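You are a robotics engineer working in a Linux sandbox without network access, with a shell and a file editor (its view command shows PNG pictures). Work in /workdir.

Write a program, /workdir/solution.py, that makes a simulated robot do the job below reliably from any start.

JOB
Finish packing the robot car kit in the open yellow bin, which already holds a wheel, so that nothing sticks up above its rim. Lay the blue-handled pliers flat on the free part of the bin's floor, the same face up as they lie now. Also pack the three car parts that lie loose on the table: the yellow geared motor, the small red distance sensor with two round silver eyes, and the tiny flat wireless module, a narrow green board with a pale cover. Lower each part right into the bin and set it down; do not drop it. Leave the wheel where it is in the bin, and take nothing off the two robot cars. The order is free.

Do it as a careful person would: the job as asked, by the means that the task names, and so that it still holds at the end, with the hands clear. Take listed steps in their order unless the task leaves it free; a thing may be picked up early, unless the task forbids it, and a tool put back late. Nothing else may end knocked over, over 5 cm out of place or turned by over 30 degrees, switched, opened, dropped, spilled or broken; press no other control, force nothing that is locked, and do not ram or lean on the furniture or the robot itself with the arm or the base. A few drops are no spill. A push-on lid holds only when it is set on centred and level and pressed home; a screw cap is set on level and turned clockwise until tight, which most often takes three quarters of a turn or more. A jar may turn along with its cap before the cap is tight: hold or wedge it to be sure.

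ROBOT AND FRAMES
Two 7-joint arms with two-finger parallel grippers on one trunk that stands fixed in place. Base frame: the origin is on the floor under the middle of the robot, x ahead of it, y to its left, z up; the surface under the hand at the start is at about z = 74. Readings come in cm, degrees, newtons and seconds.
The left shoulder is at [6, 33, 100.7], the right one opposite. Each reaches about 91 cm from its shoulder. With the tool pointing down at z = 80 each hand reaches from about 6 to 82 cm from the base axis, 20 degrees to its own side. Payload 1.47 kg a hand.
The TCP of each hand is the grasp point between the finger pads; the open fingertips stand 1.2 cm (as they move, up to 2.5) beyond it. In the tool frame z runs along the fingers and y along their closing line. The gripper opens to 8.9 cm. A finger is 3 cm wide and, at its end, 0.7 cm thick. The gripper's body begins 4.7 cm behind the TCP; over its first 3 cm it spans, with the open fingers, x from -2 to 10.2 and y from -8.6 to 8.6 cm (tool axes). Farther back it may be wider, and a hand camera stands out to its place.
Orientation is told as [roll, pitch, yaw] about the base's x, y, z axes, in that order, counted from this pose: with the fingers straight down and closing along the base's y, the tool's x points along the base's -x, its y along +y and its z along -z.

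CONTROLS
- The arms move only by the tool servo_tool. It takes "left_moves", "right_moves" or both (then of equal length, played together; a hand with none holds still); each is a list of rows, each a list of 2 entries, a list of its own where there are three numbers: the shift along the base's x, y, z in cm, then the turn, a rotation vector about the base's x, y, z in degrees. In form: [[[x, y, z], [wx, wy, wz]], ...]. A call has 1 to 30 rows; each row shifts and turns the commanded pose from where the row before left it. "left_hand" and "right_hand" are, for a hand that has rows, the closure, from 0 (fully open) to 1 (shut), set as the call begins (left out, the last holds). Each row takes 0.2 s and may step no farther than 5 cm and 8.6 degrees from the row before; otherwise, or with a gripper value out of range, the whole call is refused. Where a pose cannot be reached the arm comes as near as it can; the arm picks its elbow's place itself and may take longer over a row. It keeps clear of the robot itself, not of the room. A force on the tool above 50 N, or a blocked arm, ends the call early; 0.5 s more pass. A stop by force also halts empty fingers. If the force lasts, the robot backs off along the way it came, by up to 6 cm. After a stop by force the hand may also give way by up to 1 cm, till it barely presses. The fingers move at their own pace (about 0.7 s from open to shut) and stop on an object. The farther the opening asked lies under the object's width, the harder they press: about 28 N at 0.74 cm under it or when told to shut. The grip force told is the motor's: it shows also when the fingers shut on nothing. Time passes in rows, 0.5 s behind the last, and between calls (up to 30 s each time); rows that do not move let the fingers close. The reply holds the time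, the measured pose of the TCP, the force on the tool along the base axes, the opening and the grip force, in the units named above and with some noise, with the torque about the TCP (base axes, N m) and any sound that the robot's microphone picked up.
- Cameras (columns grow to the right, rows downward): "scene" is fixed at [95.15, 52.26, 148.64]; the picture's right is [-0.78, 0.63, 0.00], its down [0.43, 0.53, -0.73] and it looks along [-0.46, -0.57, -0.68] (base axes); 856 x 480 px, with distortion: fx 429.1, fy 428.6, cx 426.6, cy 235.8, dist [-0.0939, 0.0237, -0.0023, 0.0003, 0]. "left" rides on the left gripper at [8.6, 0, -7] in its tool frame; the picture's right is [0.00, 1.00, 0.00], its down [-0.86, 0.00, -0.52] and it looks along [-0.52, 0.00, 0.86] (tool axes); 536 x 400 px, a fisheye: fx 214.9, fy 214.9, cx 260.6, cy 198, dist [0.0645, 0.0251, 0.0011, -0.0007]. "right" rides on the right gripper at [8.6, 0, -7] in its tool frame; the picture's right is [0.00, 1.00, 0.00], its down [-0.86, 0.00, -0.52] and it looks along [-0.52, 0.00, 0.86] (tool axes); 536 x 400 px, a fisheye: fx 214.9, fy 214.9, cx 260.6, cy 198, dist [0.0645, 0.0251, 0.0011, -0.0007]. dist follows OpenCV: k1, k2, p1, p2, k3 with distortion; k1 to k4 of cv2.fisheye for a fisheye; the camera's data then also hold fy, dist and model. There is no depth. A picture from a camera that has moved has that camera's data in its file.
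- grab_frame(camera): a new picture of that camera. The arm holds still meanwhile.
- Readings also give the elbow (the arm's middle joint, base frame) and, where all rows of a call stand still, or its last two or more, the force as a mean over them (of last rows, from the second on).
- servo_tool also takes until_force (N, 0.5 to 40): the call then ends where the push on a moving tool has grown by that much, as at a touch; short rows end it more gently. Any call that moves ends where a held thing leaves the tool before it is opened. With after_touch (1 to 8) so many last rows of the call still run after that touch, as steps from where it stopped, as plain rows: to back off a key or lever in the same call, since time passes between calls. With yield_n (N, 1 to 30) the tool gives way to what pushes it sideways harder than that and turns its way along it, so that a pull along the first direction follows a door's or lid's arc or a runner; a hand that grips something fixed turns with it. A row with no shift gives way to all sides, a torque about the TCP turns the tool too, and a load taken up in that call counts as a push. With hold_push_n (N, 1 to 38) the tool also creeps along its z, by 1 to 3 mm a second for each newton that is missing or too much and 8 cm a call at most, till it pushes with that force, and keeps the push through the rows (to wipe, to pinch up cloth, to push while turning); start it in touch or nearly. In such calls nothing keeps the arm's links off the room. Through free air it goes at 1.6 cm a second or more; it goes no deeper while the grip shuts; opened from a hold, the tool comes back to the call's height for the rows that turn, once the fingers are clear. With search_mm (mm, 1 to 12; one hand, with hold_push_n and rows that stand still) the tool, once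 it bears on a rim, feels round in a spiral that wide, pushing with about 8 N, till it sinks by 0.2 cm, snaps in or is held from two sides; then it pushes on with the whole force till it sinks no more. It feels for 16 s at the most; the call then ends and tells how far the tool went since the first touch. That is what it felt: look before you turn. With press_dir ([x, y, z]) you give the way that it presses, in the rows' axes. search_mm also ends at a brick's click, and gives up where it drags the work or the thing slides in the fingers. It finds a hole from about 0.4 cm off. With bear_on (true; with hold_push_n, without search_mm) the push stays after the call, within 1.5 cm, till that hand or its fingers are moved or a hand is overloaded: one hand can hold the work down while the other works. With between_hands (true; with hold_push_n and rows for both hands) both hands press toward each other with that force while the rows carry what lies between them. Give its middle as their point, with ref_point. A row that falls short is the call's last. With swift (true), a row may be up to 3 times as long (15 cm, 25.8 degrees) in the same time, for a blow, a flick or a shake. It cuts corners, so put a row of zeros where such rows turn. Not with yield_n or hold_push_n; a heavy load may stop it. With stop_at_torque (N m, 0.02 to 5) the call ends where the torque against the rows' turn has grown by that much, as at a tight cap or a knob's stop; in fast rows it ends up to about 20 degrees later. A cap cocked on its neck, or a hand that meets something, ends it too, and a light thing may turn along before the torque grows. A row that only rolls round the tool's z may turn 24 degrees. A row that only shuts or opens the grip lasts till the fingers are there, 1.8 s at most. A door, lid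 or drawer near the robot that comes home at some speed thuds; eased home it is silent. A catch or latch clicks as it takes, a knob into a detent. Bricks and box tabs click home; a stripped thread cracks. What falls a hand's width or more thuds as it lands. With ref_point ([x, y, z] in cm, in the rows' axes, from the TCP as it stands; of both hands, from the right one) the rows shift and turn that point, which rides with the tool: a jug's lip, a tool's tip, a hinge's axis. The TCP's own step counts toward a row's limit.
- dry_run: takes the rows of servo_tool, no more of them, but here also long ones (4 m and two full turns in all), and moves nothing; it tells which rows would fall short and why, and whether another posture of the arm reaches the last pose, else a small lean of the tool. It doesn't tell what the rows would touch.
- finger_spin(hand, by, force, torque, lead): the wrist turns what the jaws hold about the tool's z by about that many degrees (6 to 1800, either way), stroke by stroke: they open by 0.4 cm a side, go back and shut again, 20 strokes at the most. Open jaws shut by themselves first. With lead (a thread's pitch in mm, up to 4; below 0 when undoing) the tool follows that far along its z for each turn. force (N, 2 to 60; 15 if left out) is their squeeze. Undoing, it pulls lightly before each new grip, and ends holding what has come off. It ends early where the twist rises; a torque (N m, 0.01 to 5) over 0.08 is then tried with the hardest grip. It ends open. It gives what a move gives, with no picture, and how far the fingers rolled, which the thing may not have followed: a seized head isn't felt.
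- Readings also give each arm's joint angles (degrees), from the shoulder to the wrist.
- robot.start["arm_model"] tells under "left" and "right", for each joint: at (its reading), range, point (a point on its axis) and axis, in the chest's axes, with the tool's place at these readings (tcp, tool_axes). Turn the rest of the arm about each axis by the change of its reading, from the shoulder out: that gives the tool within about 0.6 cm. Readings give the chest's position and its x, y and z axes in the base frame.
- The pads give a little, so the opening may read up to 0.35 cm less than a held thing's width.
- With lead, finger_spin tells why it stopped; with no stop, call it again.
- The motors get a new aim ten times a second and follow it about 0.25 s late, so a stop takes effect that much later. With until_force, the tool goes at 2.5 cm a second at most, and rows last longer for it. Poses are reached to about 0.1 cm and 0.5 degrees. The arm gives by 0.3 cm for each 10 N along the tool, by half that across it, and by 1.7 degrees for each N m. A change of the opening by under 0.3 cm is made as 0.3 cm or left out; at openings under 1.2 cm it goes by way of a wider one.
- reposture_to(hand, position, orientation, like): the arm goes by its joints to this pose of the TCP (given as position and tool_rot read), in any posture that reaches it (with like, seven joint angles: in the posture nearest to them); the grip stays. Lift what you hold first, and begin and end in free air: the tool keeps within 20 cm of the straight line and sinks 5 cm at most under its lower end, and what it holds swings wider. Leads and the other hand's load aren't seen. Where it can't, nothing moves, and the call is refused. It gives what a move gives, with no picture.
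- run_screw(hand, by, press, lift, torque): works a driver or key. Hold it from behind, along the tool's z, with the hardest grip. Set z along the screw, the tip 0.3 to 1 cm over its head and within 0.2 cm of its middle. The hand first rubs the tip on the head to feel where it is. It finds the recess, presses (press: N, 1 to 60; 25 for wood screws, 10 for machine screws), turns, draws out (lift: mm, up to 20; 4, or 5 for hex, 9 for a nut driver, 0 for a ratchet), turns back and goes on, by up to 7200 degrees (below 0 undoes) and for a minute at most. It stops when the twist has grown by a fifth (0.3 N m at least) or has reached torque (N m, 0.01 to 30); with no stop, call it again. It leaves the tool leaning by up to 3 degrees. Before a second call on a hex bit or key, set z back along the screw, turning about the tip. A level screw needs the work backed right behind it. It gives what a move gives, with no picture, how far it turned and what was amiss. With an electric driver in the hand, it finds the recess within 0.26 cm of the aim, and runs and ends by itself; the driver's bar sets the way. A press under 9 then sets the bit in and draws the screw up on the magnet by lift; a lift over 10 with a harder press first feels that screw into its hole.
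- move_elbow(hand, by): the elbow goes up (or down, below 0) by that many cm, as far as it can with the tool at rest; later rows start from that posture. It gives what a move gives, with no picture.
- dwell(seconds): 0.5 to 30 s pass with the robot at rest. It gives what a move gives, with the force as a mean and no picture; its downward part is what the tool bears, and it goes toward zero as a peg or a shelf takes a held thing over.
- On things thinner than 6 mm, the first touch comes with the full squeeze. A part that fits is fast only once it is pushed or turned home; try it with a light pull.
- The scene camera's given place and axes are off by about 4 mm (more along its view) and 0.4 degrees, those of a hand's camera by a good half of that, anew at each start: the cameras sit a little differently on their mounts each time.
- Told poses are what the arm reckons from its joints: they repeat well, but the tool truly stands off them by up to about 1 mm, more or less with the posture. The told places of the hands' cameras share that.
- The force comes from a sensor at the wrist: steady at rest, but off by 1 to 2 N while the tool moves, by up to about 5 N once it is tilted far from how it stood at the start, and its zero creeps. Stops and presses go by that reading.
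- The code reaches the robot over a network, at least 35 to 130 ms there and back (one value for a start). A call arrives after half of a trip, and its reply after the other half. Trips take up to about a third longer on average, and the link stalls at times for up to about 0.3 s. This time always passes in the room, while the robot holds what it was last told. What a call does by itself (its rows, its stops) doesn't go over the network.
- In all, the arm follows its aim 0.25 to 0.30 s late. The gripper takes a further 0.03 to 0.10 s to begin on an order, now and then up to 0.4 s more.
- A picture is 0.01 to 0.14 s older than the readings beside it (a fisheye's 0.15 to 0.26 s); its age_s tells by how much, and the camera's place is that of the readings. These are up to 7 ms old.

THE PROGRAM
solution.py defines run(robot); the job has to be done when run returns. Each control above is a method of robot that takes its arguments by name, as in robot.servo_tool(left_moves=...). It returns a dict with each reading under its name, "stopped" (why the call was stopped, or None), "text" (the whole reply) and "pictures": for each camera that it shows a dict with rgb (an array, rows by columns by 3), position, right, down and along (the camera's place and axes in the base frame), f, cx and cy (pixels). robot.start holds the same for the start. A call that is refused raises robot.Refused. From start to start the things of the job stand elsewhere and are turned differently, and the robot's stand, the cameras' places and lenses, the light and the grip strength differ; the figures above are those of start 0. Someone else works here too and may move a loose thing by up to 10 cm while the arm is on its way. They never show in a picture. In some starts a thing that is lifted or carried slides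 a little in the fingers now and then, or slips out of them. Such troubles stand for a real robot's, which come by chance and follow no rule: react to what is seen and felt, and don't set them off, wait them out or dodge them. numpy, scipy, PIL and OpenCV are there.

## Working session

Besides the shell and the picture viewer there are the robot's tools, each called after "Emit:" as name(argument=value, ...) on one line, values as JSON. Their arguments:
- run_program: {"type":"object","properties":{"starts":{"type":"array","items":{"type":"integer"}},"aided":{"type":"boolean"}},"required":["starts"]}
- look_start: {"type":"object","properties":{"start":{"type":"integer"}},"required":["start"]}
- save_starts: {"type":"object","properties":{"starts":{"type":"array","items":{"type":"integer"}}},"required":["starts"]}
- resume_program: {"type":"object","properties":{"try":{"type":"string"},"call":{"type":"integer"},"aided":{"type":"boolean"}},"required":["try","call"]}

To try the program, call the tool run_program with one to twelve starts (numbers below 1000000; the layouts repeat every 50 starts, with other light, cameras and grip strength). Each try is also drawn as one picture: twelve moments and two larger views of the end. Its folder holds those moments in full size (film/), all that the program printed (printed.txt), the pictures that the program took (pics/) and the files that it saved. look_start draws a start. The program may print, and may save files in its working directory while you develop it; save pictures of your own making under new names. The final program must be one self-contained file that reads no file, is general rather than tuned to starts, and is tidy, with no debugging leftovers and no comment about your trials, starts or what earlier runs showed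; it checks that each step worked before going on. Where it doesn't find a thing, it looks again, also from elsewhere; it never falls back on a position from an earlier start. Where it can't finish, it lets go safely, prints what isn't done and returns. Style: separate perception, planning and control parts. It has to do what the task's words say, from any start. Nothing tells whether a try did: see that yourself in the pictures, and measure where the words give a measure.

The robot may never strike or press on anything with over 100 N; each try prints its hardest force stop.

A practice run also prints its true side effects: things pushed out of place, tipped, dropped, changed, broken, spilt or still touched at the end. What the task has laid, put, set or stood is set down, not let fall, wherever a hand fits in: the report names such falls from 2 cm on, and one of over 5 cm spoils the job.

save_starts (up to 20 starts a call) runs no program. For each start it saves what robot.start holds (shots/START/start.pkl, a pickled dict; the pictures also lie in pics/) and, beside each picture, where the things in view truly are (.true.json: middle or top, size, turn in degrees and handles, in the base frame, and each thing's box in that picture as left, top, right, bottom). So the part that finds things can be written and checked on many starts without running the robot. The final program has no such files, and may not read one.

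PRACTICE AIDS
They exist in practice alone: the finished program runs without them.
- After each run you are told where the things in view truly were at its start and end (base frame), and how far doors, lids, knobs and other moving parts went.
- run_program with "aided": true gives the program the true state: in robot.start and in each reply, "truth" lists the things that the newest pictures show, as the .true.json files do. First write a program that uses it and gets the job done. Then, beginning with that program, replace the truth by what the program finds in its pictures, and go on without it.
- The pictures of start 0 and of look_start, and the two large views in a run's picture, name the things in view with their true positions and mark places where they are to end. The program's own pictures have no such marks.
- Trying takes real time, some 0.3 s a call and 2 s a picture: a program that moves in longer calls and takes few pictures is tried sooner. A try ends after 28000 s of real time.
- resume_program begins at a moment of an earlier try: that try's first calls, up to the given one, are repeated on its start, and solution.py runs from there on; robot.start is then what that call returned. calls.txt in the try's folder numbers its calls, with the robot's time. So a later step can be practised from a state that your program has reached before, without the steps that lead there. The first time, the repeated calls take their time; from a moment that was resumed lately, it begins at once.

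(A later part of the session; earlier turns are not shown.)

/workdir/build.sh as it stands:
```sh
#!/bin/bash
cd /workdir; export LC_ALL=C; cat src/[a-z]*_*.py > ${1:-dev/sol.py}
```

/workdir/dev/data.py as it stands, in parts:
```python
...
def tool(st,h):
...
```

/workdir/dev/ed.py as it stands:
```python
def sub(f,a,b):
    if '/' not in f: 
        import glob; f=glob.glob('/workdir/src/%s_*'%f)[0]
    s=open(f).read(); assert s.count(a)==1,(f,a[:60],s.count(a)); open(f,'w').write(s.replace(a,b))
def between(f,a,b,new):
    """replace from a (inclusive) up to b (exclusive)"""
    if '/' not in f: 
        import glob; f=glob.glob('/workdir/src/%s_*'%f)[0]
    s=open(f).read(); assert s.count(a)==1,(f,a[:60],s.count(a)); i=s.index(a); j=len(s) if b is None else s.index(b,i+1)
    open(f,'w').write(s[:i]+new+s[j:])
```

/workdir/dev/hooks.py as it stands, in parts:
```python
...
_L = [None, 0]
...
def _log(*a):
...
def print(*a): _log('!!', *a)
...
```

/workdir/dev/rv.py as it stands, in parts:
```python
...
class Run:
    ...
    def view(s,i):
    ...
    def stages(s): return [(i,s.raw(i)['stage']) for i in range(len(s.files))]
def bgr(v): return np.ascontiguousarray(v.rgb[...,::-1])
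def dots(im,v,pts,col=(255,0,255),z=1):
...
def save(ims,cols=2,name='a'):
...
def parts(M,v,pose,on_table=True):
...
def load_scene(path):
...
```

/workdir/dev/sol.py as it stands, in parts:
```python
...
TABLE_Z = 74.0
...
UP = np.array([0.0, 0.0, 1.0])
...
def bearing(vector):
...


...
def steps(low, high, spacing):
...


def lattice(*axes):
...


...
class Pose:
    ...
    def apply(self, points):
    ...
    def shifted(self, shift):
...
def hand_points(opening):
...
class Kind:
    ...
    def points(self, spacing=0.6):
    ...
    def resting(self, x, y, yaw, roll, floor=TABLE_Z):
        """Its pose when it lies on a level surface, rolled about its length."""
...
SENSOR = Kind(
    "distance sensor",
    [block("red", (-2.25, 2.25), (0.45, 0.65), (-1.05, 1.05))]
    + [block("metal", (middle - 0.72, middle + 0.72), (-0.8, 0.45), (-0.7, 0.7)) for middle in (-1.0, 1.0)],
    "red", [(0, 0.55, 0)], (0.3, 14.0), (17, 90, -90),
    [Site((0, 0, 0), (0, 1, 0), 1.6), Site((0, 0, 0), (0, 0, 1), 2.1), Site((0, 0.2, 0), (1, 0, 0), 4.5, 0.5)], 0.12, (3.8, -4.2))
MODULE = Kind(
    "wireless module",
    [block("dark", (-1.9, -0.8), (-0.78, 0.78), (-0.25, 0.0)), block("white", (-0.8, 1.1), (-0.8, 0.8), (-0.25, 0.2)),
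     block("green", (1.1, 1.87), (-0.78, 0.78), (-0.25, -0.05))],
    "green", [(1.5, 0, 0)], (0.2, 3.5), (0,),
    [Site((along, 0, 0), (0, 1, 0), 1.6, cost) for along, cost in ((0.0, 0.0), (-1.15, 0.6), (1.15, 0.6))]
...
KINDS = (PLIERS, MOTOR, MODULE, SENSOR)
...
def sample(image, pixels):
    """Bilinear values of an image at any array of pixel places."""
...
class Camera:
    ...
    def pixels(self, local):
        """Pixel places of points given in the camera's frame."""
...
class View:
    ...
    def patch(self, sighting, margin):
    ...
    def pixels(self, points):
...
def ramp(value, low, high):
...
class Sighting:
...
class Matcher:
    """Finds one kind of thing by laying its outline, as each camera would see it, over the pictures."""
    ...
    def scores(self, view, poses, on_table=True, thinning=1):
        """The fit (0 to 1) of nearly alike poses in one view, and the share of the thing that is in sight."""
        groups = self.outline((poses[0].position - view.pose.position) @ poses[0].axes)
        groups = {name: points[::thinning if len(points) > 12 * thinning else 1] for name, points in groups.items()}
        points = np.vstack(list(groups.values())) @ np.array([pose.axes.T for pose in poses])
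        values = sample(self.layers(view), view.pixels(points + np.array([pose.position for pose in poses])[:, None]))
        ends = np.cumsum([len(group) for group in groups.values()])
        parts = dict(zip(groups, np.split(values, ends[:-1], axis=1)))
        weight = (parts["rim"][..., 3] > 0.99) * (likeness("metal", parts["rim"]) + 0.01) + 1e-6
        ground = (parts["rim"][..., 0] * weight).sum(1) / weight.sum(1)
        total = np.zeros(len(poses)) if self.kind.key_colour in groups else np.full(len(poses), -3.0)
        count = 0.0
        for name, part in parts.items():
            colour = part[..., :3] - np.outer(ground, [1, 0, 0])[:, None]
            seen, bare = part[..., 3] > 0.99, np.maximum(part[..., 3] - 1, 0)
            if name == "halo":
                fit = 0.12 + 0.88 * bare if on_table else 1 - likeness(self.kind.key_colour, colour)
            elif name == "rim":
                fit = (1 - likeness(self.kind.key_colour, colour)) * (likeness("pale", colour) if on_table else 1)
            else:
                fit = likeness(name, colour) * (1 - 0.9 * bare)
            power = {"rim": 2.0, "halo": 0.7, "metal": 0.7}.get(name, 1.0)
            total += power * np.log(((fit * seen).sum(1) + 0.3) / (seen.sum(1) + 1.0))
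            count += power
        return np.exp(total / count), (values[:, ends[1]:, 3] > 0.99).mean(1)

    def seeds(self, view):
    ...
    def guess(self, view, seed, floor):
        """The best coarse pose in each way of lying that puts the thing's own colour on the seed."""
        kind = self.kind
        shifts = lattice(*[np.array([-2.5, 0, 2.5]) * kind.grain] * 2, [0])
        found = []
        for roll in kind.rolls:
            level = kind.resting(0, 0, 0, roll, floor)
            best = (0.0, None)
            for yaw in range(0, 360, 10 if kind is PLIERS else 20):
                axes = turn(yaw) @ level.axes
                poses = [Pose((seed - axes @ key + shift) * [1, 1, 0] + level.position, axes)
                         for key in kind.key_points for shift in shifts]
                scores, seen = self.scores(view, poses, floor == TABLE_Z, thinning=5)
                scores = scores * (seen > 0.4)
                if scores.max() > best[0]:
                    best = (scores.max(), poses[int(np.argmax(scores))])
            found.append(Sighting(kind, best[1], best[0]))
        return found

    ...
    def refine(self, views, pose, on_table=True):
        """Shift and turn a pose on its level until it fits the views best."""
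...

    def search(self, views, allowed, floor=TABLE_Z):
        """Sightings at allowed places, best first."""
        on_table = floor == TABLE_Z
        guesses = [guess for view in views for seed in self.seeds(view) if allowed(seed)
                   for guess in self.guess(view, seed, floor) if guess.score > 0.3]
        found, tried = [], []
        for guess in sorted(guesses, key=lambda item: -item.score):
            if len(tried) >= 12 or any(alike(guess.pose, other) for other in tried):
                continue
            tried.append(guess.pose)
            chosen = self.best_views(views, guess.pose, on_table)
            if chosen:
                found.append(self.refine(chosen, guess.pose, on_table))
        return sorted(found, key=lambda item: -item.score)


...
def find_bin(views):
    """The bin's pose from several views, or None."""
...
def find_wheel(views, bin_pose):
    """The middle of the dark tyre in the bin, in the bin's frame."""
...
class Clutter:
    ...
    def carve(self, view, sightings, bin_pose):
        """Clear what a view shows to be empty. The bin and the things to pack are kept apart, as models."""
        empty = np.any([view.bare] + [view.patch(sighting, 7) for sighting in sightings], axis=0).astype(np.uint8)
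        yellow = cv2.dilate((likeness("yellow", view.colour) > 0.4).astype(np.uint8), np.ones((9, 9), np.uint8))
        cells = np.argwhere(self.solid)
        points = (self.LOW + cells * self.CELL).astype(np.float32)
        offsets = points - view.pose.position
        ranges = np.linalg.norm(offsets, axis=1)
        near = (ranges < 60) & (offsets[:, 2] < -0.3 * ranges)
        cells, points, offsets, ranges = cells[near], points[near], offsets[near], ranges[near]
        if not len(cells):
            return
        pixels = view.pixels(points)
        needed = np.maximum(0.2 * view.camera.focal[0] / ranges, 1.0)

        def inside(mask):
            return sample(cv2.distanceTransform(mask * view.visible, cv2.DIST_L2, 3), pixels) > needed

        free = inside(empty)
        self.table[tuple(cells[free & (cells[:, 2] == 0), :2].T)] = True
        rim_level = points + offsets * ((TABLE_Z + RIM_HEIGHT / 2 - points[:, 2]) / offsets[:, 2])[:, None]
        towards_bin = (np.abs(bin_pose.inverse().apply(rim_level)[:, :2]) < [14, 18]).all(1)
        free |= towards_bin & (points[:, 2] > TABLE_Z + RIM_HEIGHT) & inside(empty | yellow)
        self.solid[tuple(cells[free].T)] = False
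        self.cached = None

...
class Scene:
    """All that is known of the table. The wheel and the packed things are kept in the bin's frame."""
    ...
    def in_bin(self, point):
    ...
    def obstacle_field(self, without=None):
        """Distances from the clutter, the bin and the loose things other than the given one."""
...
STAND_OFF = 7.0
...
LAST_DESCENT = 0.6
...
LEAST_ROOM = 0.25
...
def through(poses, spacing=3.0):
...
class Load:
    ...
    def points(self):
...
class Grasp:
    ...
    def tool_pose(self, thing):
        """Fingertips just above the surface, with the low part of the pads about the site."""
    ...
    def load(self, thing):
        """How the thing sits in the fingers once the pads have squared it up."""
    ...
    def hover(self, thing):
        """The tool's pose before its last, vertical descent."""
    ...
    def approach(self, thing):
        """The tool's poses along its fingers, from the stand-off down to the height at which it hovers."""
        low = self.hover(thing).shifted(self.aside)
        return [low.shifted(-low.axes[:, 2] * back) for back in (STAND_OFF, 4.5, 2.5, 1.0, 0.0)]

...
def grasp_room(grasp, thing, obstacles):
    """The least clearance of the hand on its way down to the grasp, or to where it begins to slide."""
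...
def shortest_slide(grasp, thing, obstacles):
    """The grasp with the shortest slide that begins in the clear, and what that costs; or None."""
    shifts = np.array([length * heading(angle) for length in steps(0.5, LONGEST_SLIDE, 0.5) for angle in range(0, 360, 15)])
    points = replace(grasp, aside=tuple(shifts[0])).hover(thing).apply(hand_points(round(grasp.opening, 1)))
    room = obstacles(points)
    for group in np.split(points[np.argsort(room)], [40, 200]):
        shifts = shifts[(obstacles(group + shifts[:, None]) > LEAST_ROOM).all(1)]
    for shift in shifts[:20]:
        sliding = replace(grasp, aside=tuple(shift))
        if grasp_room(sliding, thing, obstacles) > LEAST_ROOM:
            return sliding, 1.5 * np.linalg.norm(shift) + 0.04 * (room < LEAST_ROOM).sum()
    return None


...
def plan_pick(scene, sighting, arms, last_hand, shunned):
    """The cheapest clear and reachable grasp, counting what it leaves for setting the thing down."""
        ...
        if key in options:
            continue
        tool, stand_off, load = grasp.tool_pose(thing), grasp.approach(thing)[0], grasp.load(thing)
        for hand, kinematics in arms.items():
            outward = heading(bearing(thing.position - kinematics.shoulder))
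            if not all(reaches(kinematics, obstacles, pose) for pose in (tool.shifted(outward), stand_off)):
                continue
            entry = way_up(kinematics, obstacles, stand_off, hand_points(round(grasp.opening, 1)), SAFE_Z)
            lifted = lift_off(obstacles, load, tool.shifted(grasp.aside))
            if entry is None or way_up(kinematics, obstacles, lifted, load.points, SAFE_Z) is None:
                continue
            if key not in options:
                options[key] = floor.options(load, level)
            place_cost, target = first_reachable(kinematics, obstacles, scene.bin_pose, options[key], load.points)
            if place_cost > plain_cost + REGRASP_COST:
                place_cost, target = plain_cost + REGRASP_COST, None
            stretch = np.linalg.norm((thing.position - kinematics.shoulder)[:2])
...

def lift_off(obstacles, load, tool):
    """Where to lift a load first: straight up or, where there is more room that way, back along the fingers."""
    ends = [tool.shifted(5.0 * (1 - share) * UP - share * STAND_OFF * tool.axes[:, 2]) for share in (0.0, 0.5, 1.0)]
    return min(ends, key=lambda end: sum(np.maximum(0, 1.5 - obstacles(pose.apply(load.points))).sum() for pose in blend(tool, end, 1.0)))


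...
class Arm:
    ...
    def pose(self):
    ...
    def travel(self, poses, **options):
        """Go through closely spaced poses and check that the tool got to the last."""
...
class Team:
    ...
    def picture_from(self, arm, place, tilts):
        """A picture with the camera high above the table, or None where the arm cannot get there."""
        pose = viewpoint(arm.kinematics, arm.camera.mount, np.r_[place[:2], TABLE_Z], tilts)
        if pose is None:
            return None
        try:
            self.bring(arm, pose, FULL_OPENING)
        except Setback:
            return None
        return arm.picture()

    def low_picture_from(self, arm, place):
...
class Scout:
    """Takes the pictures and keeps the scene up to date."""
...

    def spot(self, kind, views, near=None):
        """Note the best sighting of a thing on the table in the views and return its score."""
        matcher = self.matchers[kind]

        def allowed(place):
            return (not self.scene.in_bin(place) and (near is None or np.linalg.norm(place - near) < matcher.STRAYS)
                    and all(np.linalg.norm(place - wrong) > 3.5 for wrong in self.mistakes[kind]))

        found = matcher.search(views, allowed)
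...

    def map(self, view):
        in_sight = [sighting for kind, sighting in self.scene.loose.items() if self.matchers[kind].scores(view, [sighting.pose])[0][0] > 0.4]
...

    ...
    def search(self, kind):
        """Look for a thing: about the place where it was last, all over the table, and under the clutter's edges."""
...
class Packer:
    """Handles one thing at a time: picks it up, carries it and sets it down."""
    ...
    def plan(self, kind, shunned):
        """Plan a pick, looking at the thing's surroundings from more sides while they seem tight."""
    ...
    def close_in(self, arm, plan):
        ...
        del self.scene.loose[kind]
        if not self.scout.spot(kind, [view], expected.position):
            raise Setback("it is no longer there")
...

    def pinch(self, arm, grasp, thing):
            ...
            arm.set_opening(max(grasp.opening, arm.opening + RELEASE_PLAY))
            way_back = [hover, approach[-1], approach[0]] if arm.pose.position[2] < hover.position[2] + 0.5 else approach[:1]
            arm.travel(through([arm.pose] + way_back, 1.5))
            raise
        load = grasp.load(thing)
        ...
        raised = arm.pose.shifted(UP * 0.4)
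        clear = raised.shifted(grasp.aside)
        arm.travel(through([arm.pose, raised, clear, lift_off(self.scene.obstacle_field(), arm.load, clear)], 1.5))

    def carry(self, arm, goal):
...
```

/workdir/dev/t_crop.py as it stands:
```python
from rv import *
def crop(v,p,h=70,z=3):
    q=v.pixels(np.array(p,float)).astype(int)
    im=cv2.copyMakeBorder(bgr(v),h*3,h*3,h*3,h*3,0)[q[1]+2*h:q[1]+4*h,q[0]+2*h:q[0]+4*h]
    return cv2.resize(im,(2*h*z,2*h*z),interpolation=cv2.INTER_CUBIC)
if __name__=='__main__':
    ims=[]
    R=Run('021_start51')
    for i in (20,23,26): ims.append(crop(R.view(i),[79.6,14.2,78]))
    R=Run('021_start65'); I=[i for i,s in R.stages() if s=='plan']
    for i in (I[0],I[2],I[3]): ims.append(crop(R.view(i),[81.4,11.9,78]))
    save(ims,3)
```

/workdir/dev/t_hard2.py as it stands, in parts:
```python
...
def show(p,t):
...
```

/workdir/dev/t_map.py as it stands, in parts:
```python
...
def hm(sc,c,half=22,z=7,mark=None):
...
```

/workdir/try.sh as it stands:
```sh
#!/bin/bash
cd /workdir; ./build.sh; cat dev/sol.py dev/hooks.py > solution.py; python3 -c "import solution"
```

Emit:
run_program(starts=[1,15], aided=true)

```text
start 1: the program ran to its end; ended at 41 s after 29 calls; force stops 0; side effects: a radio is still touched; picture: runs/023_start1/film.png
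truly, at the start (base frame, cm): pliers middle [55.8, 16.2, 74.8], turned 180.0 degrees; parts bin top [31.0, 15.0, 74.4], turned 0.0 degrees; wireless module middle [79.6, 14.2, 74.3], turned 12.0 degrees; parts bin middle [31.0, 15.0, 80.2], turned 0.0 degrees; geared motor middle [37.5, -11.6, 75.1], turned 157.0 degrees; distance sensor middle [61.4, 0.4, 74.9], turned 161.0 degrees; empty tape core middle [48.5, -10.5, 74.9], turned -90.0 degrees; tester plunger middle [52.5, -17.3, 75.9], slid to -0.0 (shut 0.0, open 0.8); insulating tape middle [54.0, -4.0, 74.9], turned -90.0 degrees; spare wheel middle [34.4, 20.5, 75.6], turned -90.0 degrees; battery tester middle [52.5, -21.5, 75.3], turned -90.0 degrees; marker pen middle [48.0, 31.0, 74.9], turned -70.0 degrees; rechargeable battery middle [50.5, -34.6, 75.1], turned 0.0 degrees
truly, at the end (base frame, cm): pliers middle [55.8, 16.2, 74.8], turned 180.0 degrees; wireless module middle [65.0, 3.7, 99.5], turned 27.0 degrees; parts bin middle [31.0, 15.0, 80.2], turned 0.0 degrees; geared motor middle [37.5, -11.6, 75.1], turned 157.0 degrees; distance sensor middle [61.4, 0.4, 74.9], turned 161.0 degrees; jumper wire middle [77.2, -7.5, 86.1]; jumper wire middle [78.9, -7.6, 86.9]; jumper wire middle [77.6, -7.9, 85.4]; jumper wire middle [79.0, -7.9, 86.4]; jumper wire middle [78.3, -8.3, 85.3]; jumper wire middle [79.7, -1.6, 83.7]; jumper wire middle [77.6, -1.2, 81.5]; jumper wire middle [75.3, -4.9, 80.9]; jumper wire middle [78.4, -0.3, 81.4]; jumper wire middle [77.8, -8.7, 83.7]; jumper wire middle [75.4, -5.3, 80.3]
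truly, parts that move: tester plunger slides from 0 (shut) to 8 (open) mm: -0 at the start, -0 to -0 on the way, -0 at the end; caster wheel turns from 0 (shut) to 360 (open) degrees: 2.8 at the start, 2.8 to 147.8 on the way, 147.8 at the end; drive wheel turns from 0 (shut) to 360 (open) degrees: -0 at the start, -0 to -0 on the way, 0 at the end
module [79.6 14.2] -2 site -1.1 sk 22 t 55 op 3.3 side 5.0 fwd 0.0: down 0.0/0.0 slid 2.3/2.2 touch -0.16 w 1.67 2.4/2.6 out w 1.67 2.2/2.6

start 15: the program ran to its end; ended at 36 s after 29 calls; force stops 0; side effects: none; picture: runs/023_start15/film.png
truly, at the start (base frame, cm): pliers middle [52.2, 9.1, 74.8], turned -49.0 degrees; parts bin top [31.0, 15.0, 74.4], turned 0.0 degrees; wireless module middle [81.4, 11.9, 74.3], turned 153.0 degrees; parts bin middle [31.0, 15.0, 80.2], turned 0.0 degrees; geared motor middle [29.4, -20.4, 75.1], turned -42.0 degrees; distance sensor middle [62.3, -4.3, 74.9], turned 109.0 degrees; empty tape core middle [48.5, -10.5, 74.9], turned -90.0 degrees; spare wheel middle [34.4, 20.5, 75.6], turned -90.0 degrees; tester plunger middle [52.5, -17.3, 75.9], slid to -0.0 (shut 0.0, open 0.8); insulating tape middle [54.0, -4.0, 74.9], turned -90.0 degrees; battery tester middle [52.5, -21.5, 75.3], turned -90.0 degrees; marker pen middle [48.0, 31.0, 74.9], turned -70.0 degrees
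truly, at the end (base frame, cm): pliers middle [52.2, 9.1, 74.8], turned -49.0 degrees; wireless module middle [81.4, 11.9, 74.3], turned 153.0 degrees; parts bin middle [31.0, 15.0, 80.2], turned 0.0 degrees; geared motor middle [29.4, -20.4, 75.1], turned -42.0 degrees; distance sensor middle [62.3, -4.3, 74.9], turned 109.0 degrees; jumper wire middle [77.6, 19.5, 82.7]; jumper wire middle [80.6, 17.7, 84.2]; jumper wire middle [78.8, 18.3, 80.9]; jumper wire middle [84.6, 18.5, 85.8]; jumper wire middle [81.0, 22.5, 83.7]; jumper wire middle [80.3, -2.8, 83.7]; jumper wire middle [77.2, -8.5, 86.1]; jumper wire middle [78.3, -2.3, 81.5]; propped car motor driver middle [80.6, 20.5, 81.8], turned -92.0 degrees; jumper wire middle [79.2, -1.5, 81.4]; jumper wire middle [80.9, 17.0, 80.1]
truly, parts that move: tester plunger slides from 0 (shut) to 8 (open) mm: -0 at the start, -0 to -0 on the way, -0 at the end; drive wheel turns from 0 (shut) to 360 (open) degrees: -0 at the start, -0 to -0 on the way, -0 at the end
module [81.4 11.9] 139 site -0.0 sk 33 t 40 op 3.8 side 4.0 fwd 0.0: down 0.0/0.0 slid 1.6/0.4 touch 0.41 w 0.00 1.9/0.5 out w 0.00 1.9/0.5
```

```bash
cd /workdir/dev; cat > /tmp/v.py <<'E'
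import pickle,cv2,numpy as np,glob
ims=[]
for n in ('023_start1','023_start15'):
    for i in (1,3):
        p=pickle.load(open('/workdir/runs/%s/v%03d.pkl'%(n,i),'rb')); ims.append(cv2.resize(p['rgb'][60:360,68:468,::-1],(640,480),interpolation=cv2.INTER_CUBIC))
cv2.imwrite('/workdir/pics/a.png',np.vstack([np.hstack(ims[:2]),np.hstack(ims[2:])]))
E
python3 /tmp/v.py; ls ../runs/023_start15/pics | tr '\n' ' '
```

```text
000_left.json 000_left.png 000_right.json 000_right.png 000_scene.json 000_scene.png 005_left.json 005_left.png 006_scene.json 006_scene.png 013_scene.json 013_scene.png 015_scene.json 015_scene.png 017_left.json 017_left.png 022_scene.json 022_scene.png 024_left.json 024_left.png 027_scene.json 027_scene.png 029_left.json 029_left.png 032_left.json 032_left.png 
```

View /workdir/pics/a.png

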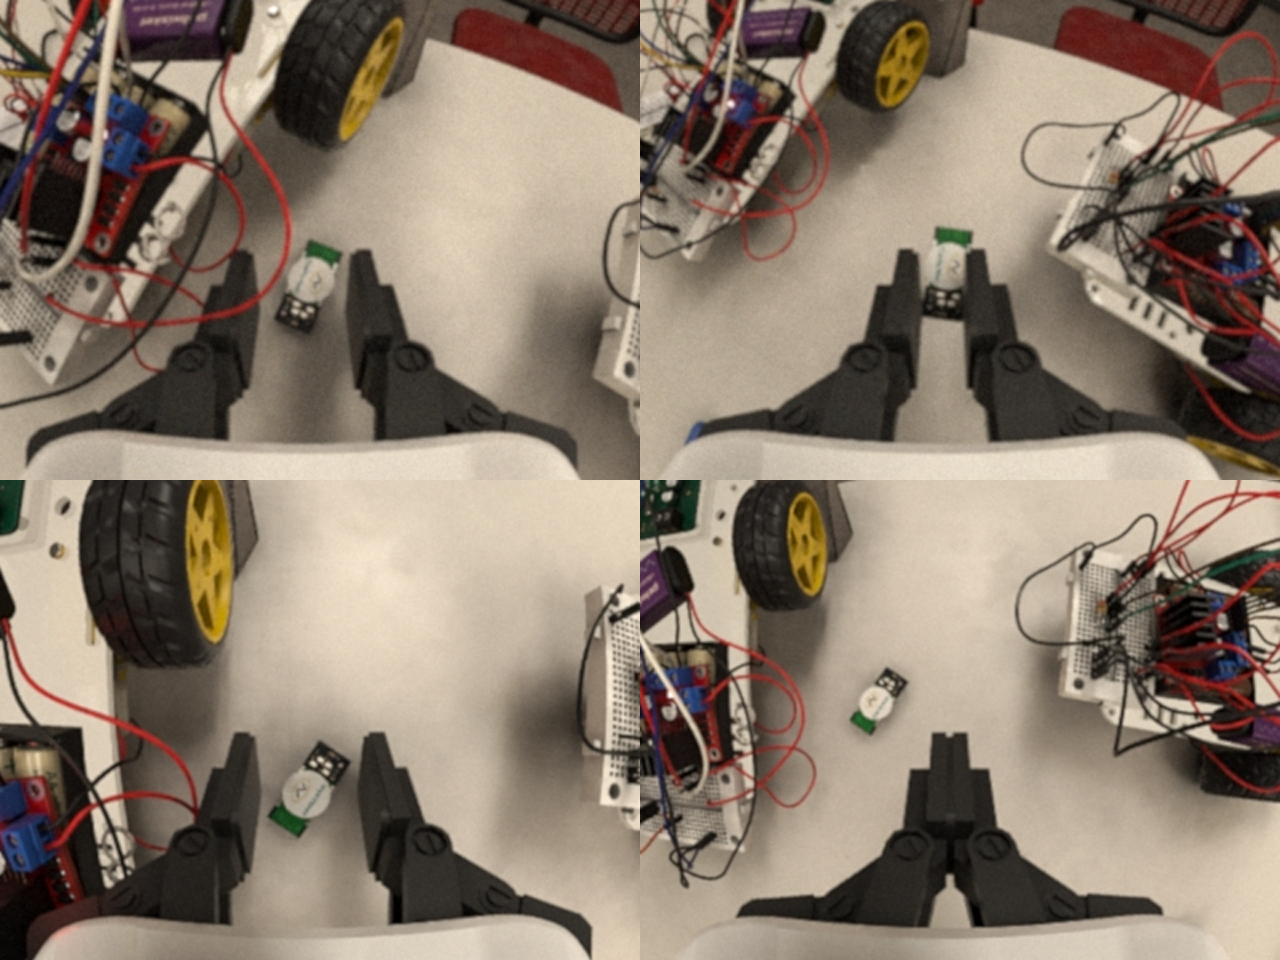

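```bash
cd /workdir
cd dev; cat > t_wire3.py <<'E'
from rv import *
ax,s=pickle.load(open('/tmp/wire.pkl','rb'))
Q=np.argwhere(s>.92); P=np.stack([ax[k][Q[:,k]] for k in range(3)],1)
low=P[(P[:,1]<14.4)&(P[:,0]<80.5)&(P[:,2]>75.3)&(P[:,2]<78)]; blk=P[(P[:,1]<16)&(P[:,0]<77)&(P[:,2]>79)&(P[:,2]<81.5)]
print(len(low),len(blk))
R=Run('022_start1'); ims=[]
for i in list(range(0,12))+list(range(20,33)):
    v=R.view(i); r=np.linalg.norm(v.pose.position-low.mean(0))
    if r>60 or not sample(v.visible.astype(np.float32),v.pixels(low)).mean()>.9: continue
    D=cv2.distanceTransform(v.bare.astype(np.uint8),cv2.DIST_L2,3)*r/215
    print(i,v.stage,'r %.0f'%r,np.percentile(sample(D,v.pixels(low)),[50,90]),np.percentile(sample(D,v.pixels(blk)),[50,90]))
    if i in (3,4,20,22,26,28,30,32):
        im=bgr(v).copy(); im[v.bare]=im[v.bare]*.6+np.array([0,100,0]); q=v.pixels(low.mean(0)).astype(int); h=int(9*215/r)
        ims.append(cv2.resize(cv2.copyMakeBorder(im,h,h,h,h,0)[q[1]:q[1]+2*h,q[0]:q[0]+2*h],(300,300),interpolation=cv2.INTER_NEAREST))
save(ims,4)
E
python3 t_wire3.py
```

```text
454 195
1 survey r 45 [0. 0.] [0. 0.]
2 survey r 43 [0. 0.] [0. 0.]
3 survey r 36 [0. 0.] [0. 0.]
4 survey r 39 [0.   0.11] [0. 0.]
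9 survey r 44 [0. 0.] [0. 0.]
10 survey r 47 [0. 0.] [0. 0.]
20 plan r 36 [0. 0.] [0. 0.]
21 plan r 38 [0. 0.] [0.   0.22]
22 plan r 37 [0. 0.] [0. 0.]
23 plan r 38 [0. 0.] [0.   0.02]
24 plan r 37 [0.   0.12] [0. 0.]
25 plan r 38 [0. 0.] [0. 0.]
26 plan r 20 [0. 0.] [0. 0.]
27 plan r 25 [0. 0.] [0. 0.]
28 plan r 19 [0. 0.] [0. 0.]
29 plan r 23 [0. 0.] [0. 0.]
30 plan r 18 [0. 0.] [0. 0.]
31 close_in r 18 [0. 0.] [0. 0.]
32 search r 36 [0. 0.] [0. 0.]
```

View /workdir/pics/a.png

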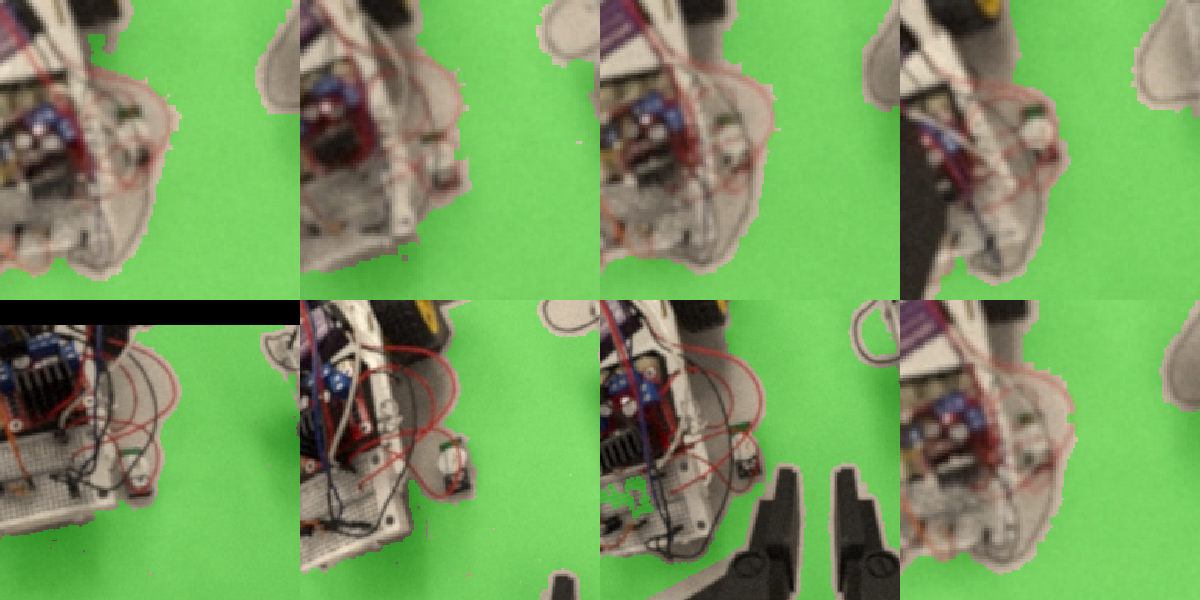

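```bash
cd /workdir/dev; cat > /tmp/e4.py <<'E'
import sys; sys.path.insert(0,'/workdir/dev')
from ed import *
sub('f','''        """Clear what a view shows to be empty. The bin and the things to pack are kept apart, as models."""
        empty = np.any([view.bare] + [view.patch(sighting, 7) for sighting in sightings], axis=0).astype(np.uint8)
''','''        """Clear what a view shows to be empty. The bin and the things to pack are kept apart, as models.

        The line of sight to a thing is cleared only at its own level, as thin wires may cross it higher up.
        """
        empty = view.bare.astype(np.uint8)
''')
sub('f','''        free = inside(empty)
''','''        free = inside(empty)
        for sighting in sightings:
            top = sighting.pose.apply(sighting.kind.points(20.0))[:, 2].max()
            free |= (points[:, 2] < top + self.CELL) & inside(empty | view.patch(sighting, 7))
''')
sub('g','''        if grasp_room(sliding, thing, obstacles) > LEAST_ROOM:''','''        if grasp_room(sliding, thing, obstacles) > LEAST_ROOM:''')
sub('g','for back in (STAND_OFF, 4.5, 2.5, 1.0, 0.0)]','for back in steps(STAND_OFF, 0.0, 1.2)]')
E
python3 /tmp/e4.py; cd ..; ./build.sh; cd dev; cat >> rv.py <<'E'
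class FakeTeam: pass
def rebuild(name,last=None,kinds=(MODULE,),poses=None):
    R=Run(name); S=R.stages(); sv=[R.view(i) for i,s in S if s=='survey']
    sc=Scout(FakeTeam()); b=find_bin(sv); sc.scene=Scene(b,find_wheel(sv,b))
    for k in KINDS: sc.spot(k,sv)
    for k,p in (poses or {}).items(): sc.scene.loose[k]=Sighting(k,p,1)
    for v in sv: sc.map(v)
    for k in KINDS:
        if k not in kinds and k is not SENSOR: sc.scene.loose.pop(k,None)
    for i,s in S:
        if s in('plan','search') and (last is None or i<=last): sc.map(R.view(i))
    return sc.scene,R
E
cat > t_hard4.py <<'E'
from t_hard2 import *
from t_map import hm
ax,s=pickle.load(open('/tmp/wire.pkl','rb'))
Q=np.argwhere(s>.92); P=np.stack([ax[k][Q[:,k]] for k in range(3)],1)
low=P[(P[:,1]<14.4)&(P[:,0]<80.5)&(P[:,2]>75.3)&(P[:,2]<78)]; blk=P[(P[:,1]<16)&(P[:,0]<77)&(P[:,2]>79)&(P[:,2]<81.5)]
K=load_scene('017_start1/scene146.gz')[1]; ims=[]
for n,last in(('022_start1',30),('022_start51',30),('022_start15',29),('022_start65',29)):
    sc,R=rebuild(n,last); ob=sc.obstacle_field(MODULE); th=sc.loose[MODULE].pose
    print(n,th.position,'wire room',np.percentile(ob(low),[50,90,100]),np.percentile(ob(blk),[50,90,100]))
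    pickle.dump((np.packbits(sc.clutter.solid),sc.clutter.table),open('/tmp/%s.pkl'%n,'wb'))
    t=time.time(); p=plan_pick(sc,sc.loose[MODULE],K,'left',[]); mark=None
    if p: show(p,t); mark=p.grasp.tool_pose(th).apply(hand_points(round(p.grasp.opening,1)))
    ims+=hm(sc,th.position,14,mark=mark)
save(ims,4)
E
python3 t_hard4.py
```

```text
022_start1 [79.9  14.35 74.25] wire room [0.   0.2  0.55] [0.   0.18 0.46]
   left site -1.15 w1.6 flip 1 skew 30 tilt 40 play 1.0 open 4.6 aside [-3.9  -2.25] strain 16.4  12.2s
022_start51 [79.76 14.37 74.25] wire room [0.   0.02 0.13] [0.   0.11 0.28]
   right site -1.15 w1.6 flip 1 skew 42 tilt 55 play 1.0 open 5.4 aside [-2.6 -1.5] strain 14.5  12.3s
022_start15 [81.47 12.03 74.25] wire room [0.   0.13 0.5 ] [0.   0.04 0.18]
   left site 1.15 w1.6 flip -1 skew 42 tilt 48 play 0.5 open 4.3 aside [-3.54 -3.54] strain 20.1  13.1s
022_start65 [81.53 12.   74.25] wire room [0.01 0.11 0.65] [0.   0.05 0.18]
   left site 1.15 w1.6 flip -1 skew 42 tilt 55 play 0.5 open 4.4 aside [-3.54 -3.54] strain 20.4  12.7s
```

View /workdir/pics/a.png

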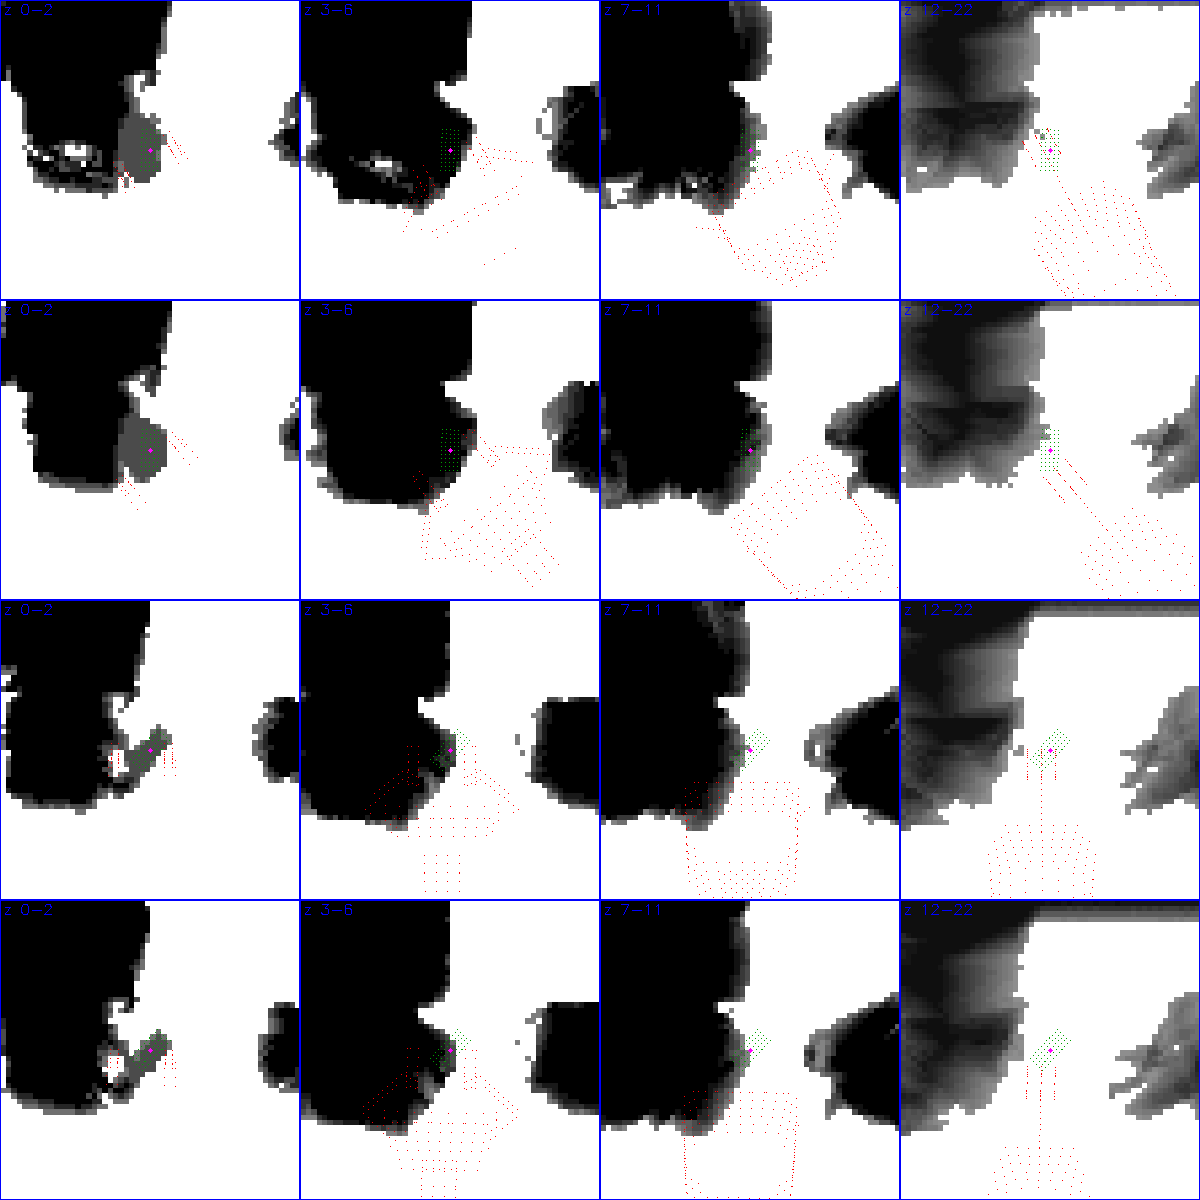

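```bash
cd /workdir/dev; cat > /tmp/v.py <<'E'
import sys; sys.path.insert(0,'/workdir/dev')
from t_crop import *
M=Matcher(MODULE); th=MODULE.resting(79.7,14.3,-2,0)
for n,I in(('022_start1',(31,57)),('022_start51',(31,57,83,109))):
    R=Run(n)
    for i in I:
        v=R.view(i); s=M.refine([v],th); f=M.search([v],lambda p:np.linalg.norm(p-th.position)<16)
        print(n,i,v.stage,'%.2f'%s.score,s.pose.position[:2],round(bearing(s.pose.axes[:,0])),[(round(x.score,2),x.pose.position[:2].round(1).tolist()) for x in f[:2]],'bare %.2f'%M.refine([v],th.shifted([-3,-5,0])).score,'car %.2f'%M.refine([v],th.shifted([4,1,0])).score)
print('  ',parts(M,v,s.pose))
E
python3 /tmp/v.py
```

```text
022_start1 31 close_in 0.58 [79.73 14.38] -5 [] bare 0.57 car 0.24
022_start1 57 close_in 0.60 [79.73 14.37] -6 [(0.6, [79.7, 14.4])] bare 0.61 car 0.24
022_start51 31 close_in 0.56 [79.85 14.3 ] -2 [] bare 0.53 car 0.24
022_start51 57 close_in 0.58 [79.85 14.3 ] -2 [] bare 0.62 car 0.24
022_start51 83 close_in 0.58 [79.85 14.3 ] -2 [(0.58, [79.8, 14.2])] bare 0.61 car 0.24
022_start51 109 close_in 0.78 [79.82 14.23] -5 [(0.78, [79.8, 14.3])] bare 0.66 car 0.26
   rim [-0.18  0.    0.  ] bare 0.01 fit 0.71
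   halo [-0.01  0.01  0.  ] bare 0.68 fit 0.89
   dark [-0.75  0.01  0.01] bare 0.00 fit 0.78
   green [-0.71 -0.42 -0.31] bare 0.00 fit 0.78
   white [ 0.09 -0.03  0.01] bare 0.00 fit 0.63
```

```bash
cd /workdir/dev; cat >> /tmp/v.py <<'E'
s=M.refine([v],th.shifted([-3,-5,0])); print(s.pose.position,M.scores(v,[s.pose]),'\n  ',parts(M,v,s.pose))
im=bgr(v).copy(); im[v.fingers]//=2; dots(im,v,s.pose.apply(MODULE.points(.4))); save([cv2.resize(im[150:330,170:370],(600,540),interpolation=cv2.INTER_NEAREST)],1)
E
python3 /tmp/v.py | tail -6
```

```text
[75.38  9.79 74.25] (array([0.66]), array([0.01])) 
   rim [-0.29 -0.    0.  ] bare 0.11 fit 0.51
   halo [ 0.03 -0.    0.  ] bare 0.71 fit 0.79
   dark [-1.19  0.    0.01] bare 0.00 fit 1.00
   green [-1.17  0.01  0.01] bare 0.00 fit 0.00
   white [-1.18  0.    0.01] bare 0.00 fit 0.08
```

View /workdir/pics/a.png

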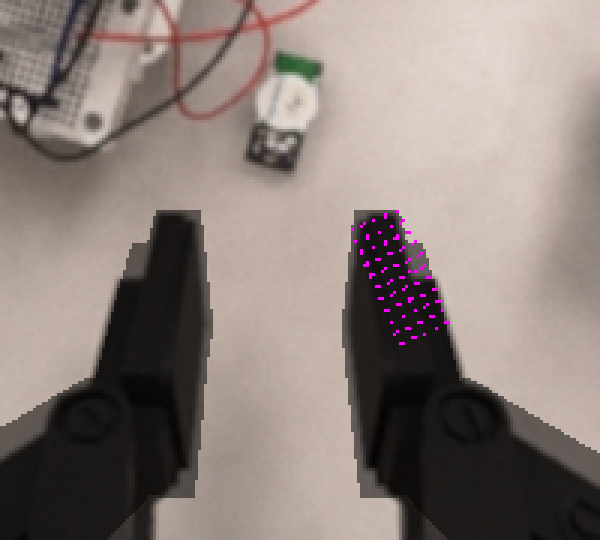

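```bash
cd /workdir/dev; cat > /tmp/e5.py <<'E'
import sys; sys.path.insert(0,'/workdir/dev')
from ed import *
sub('d','''        return np.exp(total / count), (values[:, ends[1]:, 3] > 0.99).mean(1)
''','''        in_sight = (values[:, ends[1]:, 3] > 0.99).mean(1)
        return np.exp(total / count) * ramp(in_sight, 0.1, 0.55), in_sight
''')
sub('d','''                scores, seen = self.scores(view, poses, floor == TABLE_Z, thinning=5)
                scores = scores * (seen > 0.4)
''','''                scores = self.scores(view, poses, floor == TABLE_Z, thinning=5)[0]
''')
sub('d','''    def search(self, views, allowed, floor=TABLE_Z):
        """Sightings at allowed places, best first."""''','''    def search(self, views, allowed, expected=None, floor=TABLE_Z):
        """Sightings at allowed places, best first. An expected pose is tried even where its colour does not show."""''')
sub('d','''        found, tried = [], []
''','''        guesses += [Sighting(self.kind, expected, 1.0)] if expected else []
        found, tried = [], []
''')
sub('d','''            if chosen:
''','''            if len(chosen) >= min(len(views), self.WITNESSES - 1):
''')
between('h','    def spot(self','    def map(self','''    def spot(self, kind, views, expected=None):
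        """Note the best sighting of a thing on the table in the views and return its score."""
        matcher = self.matchers[kind]

        def allowed(place):
            return (not self.scene.in_bin(place) and (not expected or np.linalg.norm(place - expected.position) < matcher.STRAYS)
                    and all(np.linalg.norm(place - wrong) > 3.5 for wrong in self.mistakes[kind]))

        found = matcher.search(views, allowed, expected)
        if not found or found[0].score < self.SEEN:
            return 0.0
        self.scene.loose[kind] = replace(found[0], kind=kind)
        self.last_place[kind] = found[0].pose.position
        return found[0].score

''')
sub('h','self.scout.spot(kind, [view], expected.position)','self.scout.spot(kind, [view], expected)')
sub('h','''            way_back = [hover, approach[-1], approach[0]] if arm.pose.position[2] < hover.position[2] + 0.5 else approach[:1]
            arm.travel(through([arm.pose] + way_back, 1.5))
''','''            arm.travel(through([arm.pose, arm.pose.shifted(UP * LAST_DESCENT), approach[0]], 1.0))
''')
sub('h','''        clear = raised.shifted(grasp.aside)
        arm.travel(through([arm.pose, raised, clear, lift_off(self.scene.obstacle_field(), arm.load, clear)], 1.5))
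''','''        arm.travel(through([arm.pose, raised, lift_off(self.scene.obstacle_field(), grasp, arm.load, raised)], 1.0))
''')
sub('g','lift_off(obstacles, load, tool.shifted(grasp.aside))','lift_off(obstacles, grasp, load, tool)')
sub('g','''def lift_off(obstacles, load, tool):
    """Where to lift a load first: straight up or, where there is more room that way, back along the fingers."""
''','''def lift_off(obstacles, grasp, load, tool):
    """Where to lift a load first: straight up or, where there is more room that way, back along the fingers."""
    if grasp.slides:
        return tool.shifted(grasp.aside - STAND_OFF * tool.axes[:, 2])
''')
sub('h','''        except Setback:
            self.scene.loose.pop(kind, None)
''','''        except Setback:
            shunned.append(plan.grasp)
            self.scene.loose.pop(kind, None)
''')
E
python3 /tmp/e5.py; cat >> hooks.py <<'E'

def _scene(robot):
    _L[1] += 1
    return robot.grab_frame(camera='scene')['pictures']['scene']
def _proj(p, pts):
    loc = (np.array(pts, float) - p['position']) @ np.array([p['right'], p['down'], p['along']]).T
    K = np.array([[p['f'], 0, p['cx']], [0, p['fy'], p['cy']], [0, 0, 1]])
    return cv2.projectPoints(loc, np.zeros(3), np.zeros(3), K, np.array(p['dist'], float))[0][:, 0]
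class _Watch:
    def __init__(s, robot, bx):
        s.robot = robot; p = _scene(robot); s.g = cv2.cvtColor(p['rgb'], cv2.COLOR_RGB2GRAY); s.C = []
        for xs in ((46, 54), (56, 64)):
            m = np.zeros_like(s.g); cv2.fillConvexPoly(m, cv2.convexHull(_proj(p, lattice(xs, [3, 10], [79, 81]) + [*bx, 0]).astype(np.int32)), 1)
            s.C.append(cv2.goodFeaturesToTrack(s.g, 60, 0.02, 3, mask=m))
        s.k = np.linalg.norm(np.array([bx[0] + 52, bx[1] + 6, 80]) - p['position']) / p['f']
    def __call__(s):
        g = cv2.cvtColor(_scene(s.robot)['rgb'], cv2.COLOR_RGB2GRAY); out = []
        for c in s.C:
            n, ok, _ = cv2.calcOpticalFlowPyrLK(s.g, g, c, None, winSize=(11, 11), maxLevel=2)
            out.append(np.linalg.norm(np.median((n - c)[:, 0], 0)) * s.k)
        return '%.1f/%.1f' % tuple(out)
_W = [None]
_pinch = Packer.pinch
def _wpinch(self, arm, grasp, thing):
    if grasp.slides and not _W[0]: _W[0] = _Watch(arm.link.robot, self.scene.bin_pose.position[:2])
    try: return _pinch(self, arm, grasp, thing)
    finally:
        if grasp.slides: _log('!! car moved', _W[0]())
Packer.pinch = _wpinch
E
cd ..; ./try.sh; python3 -c "import solution"
```

```text
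(no output)
```

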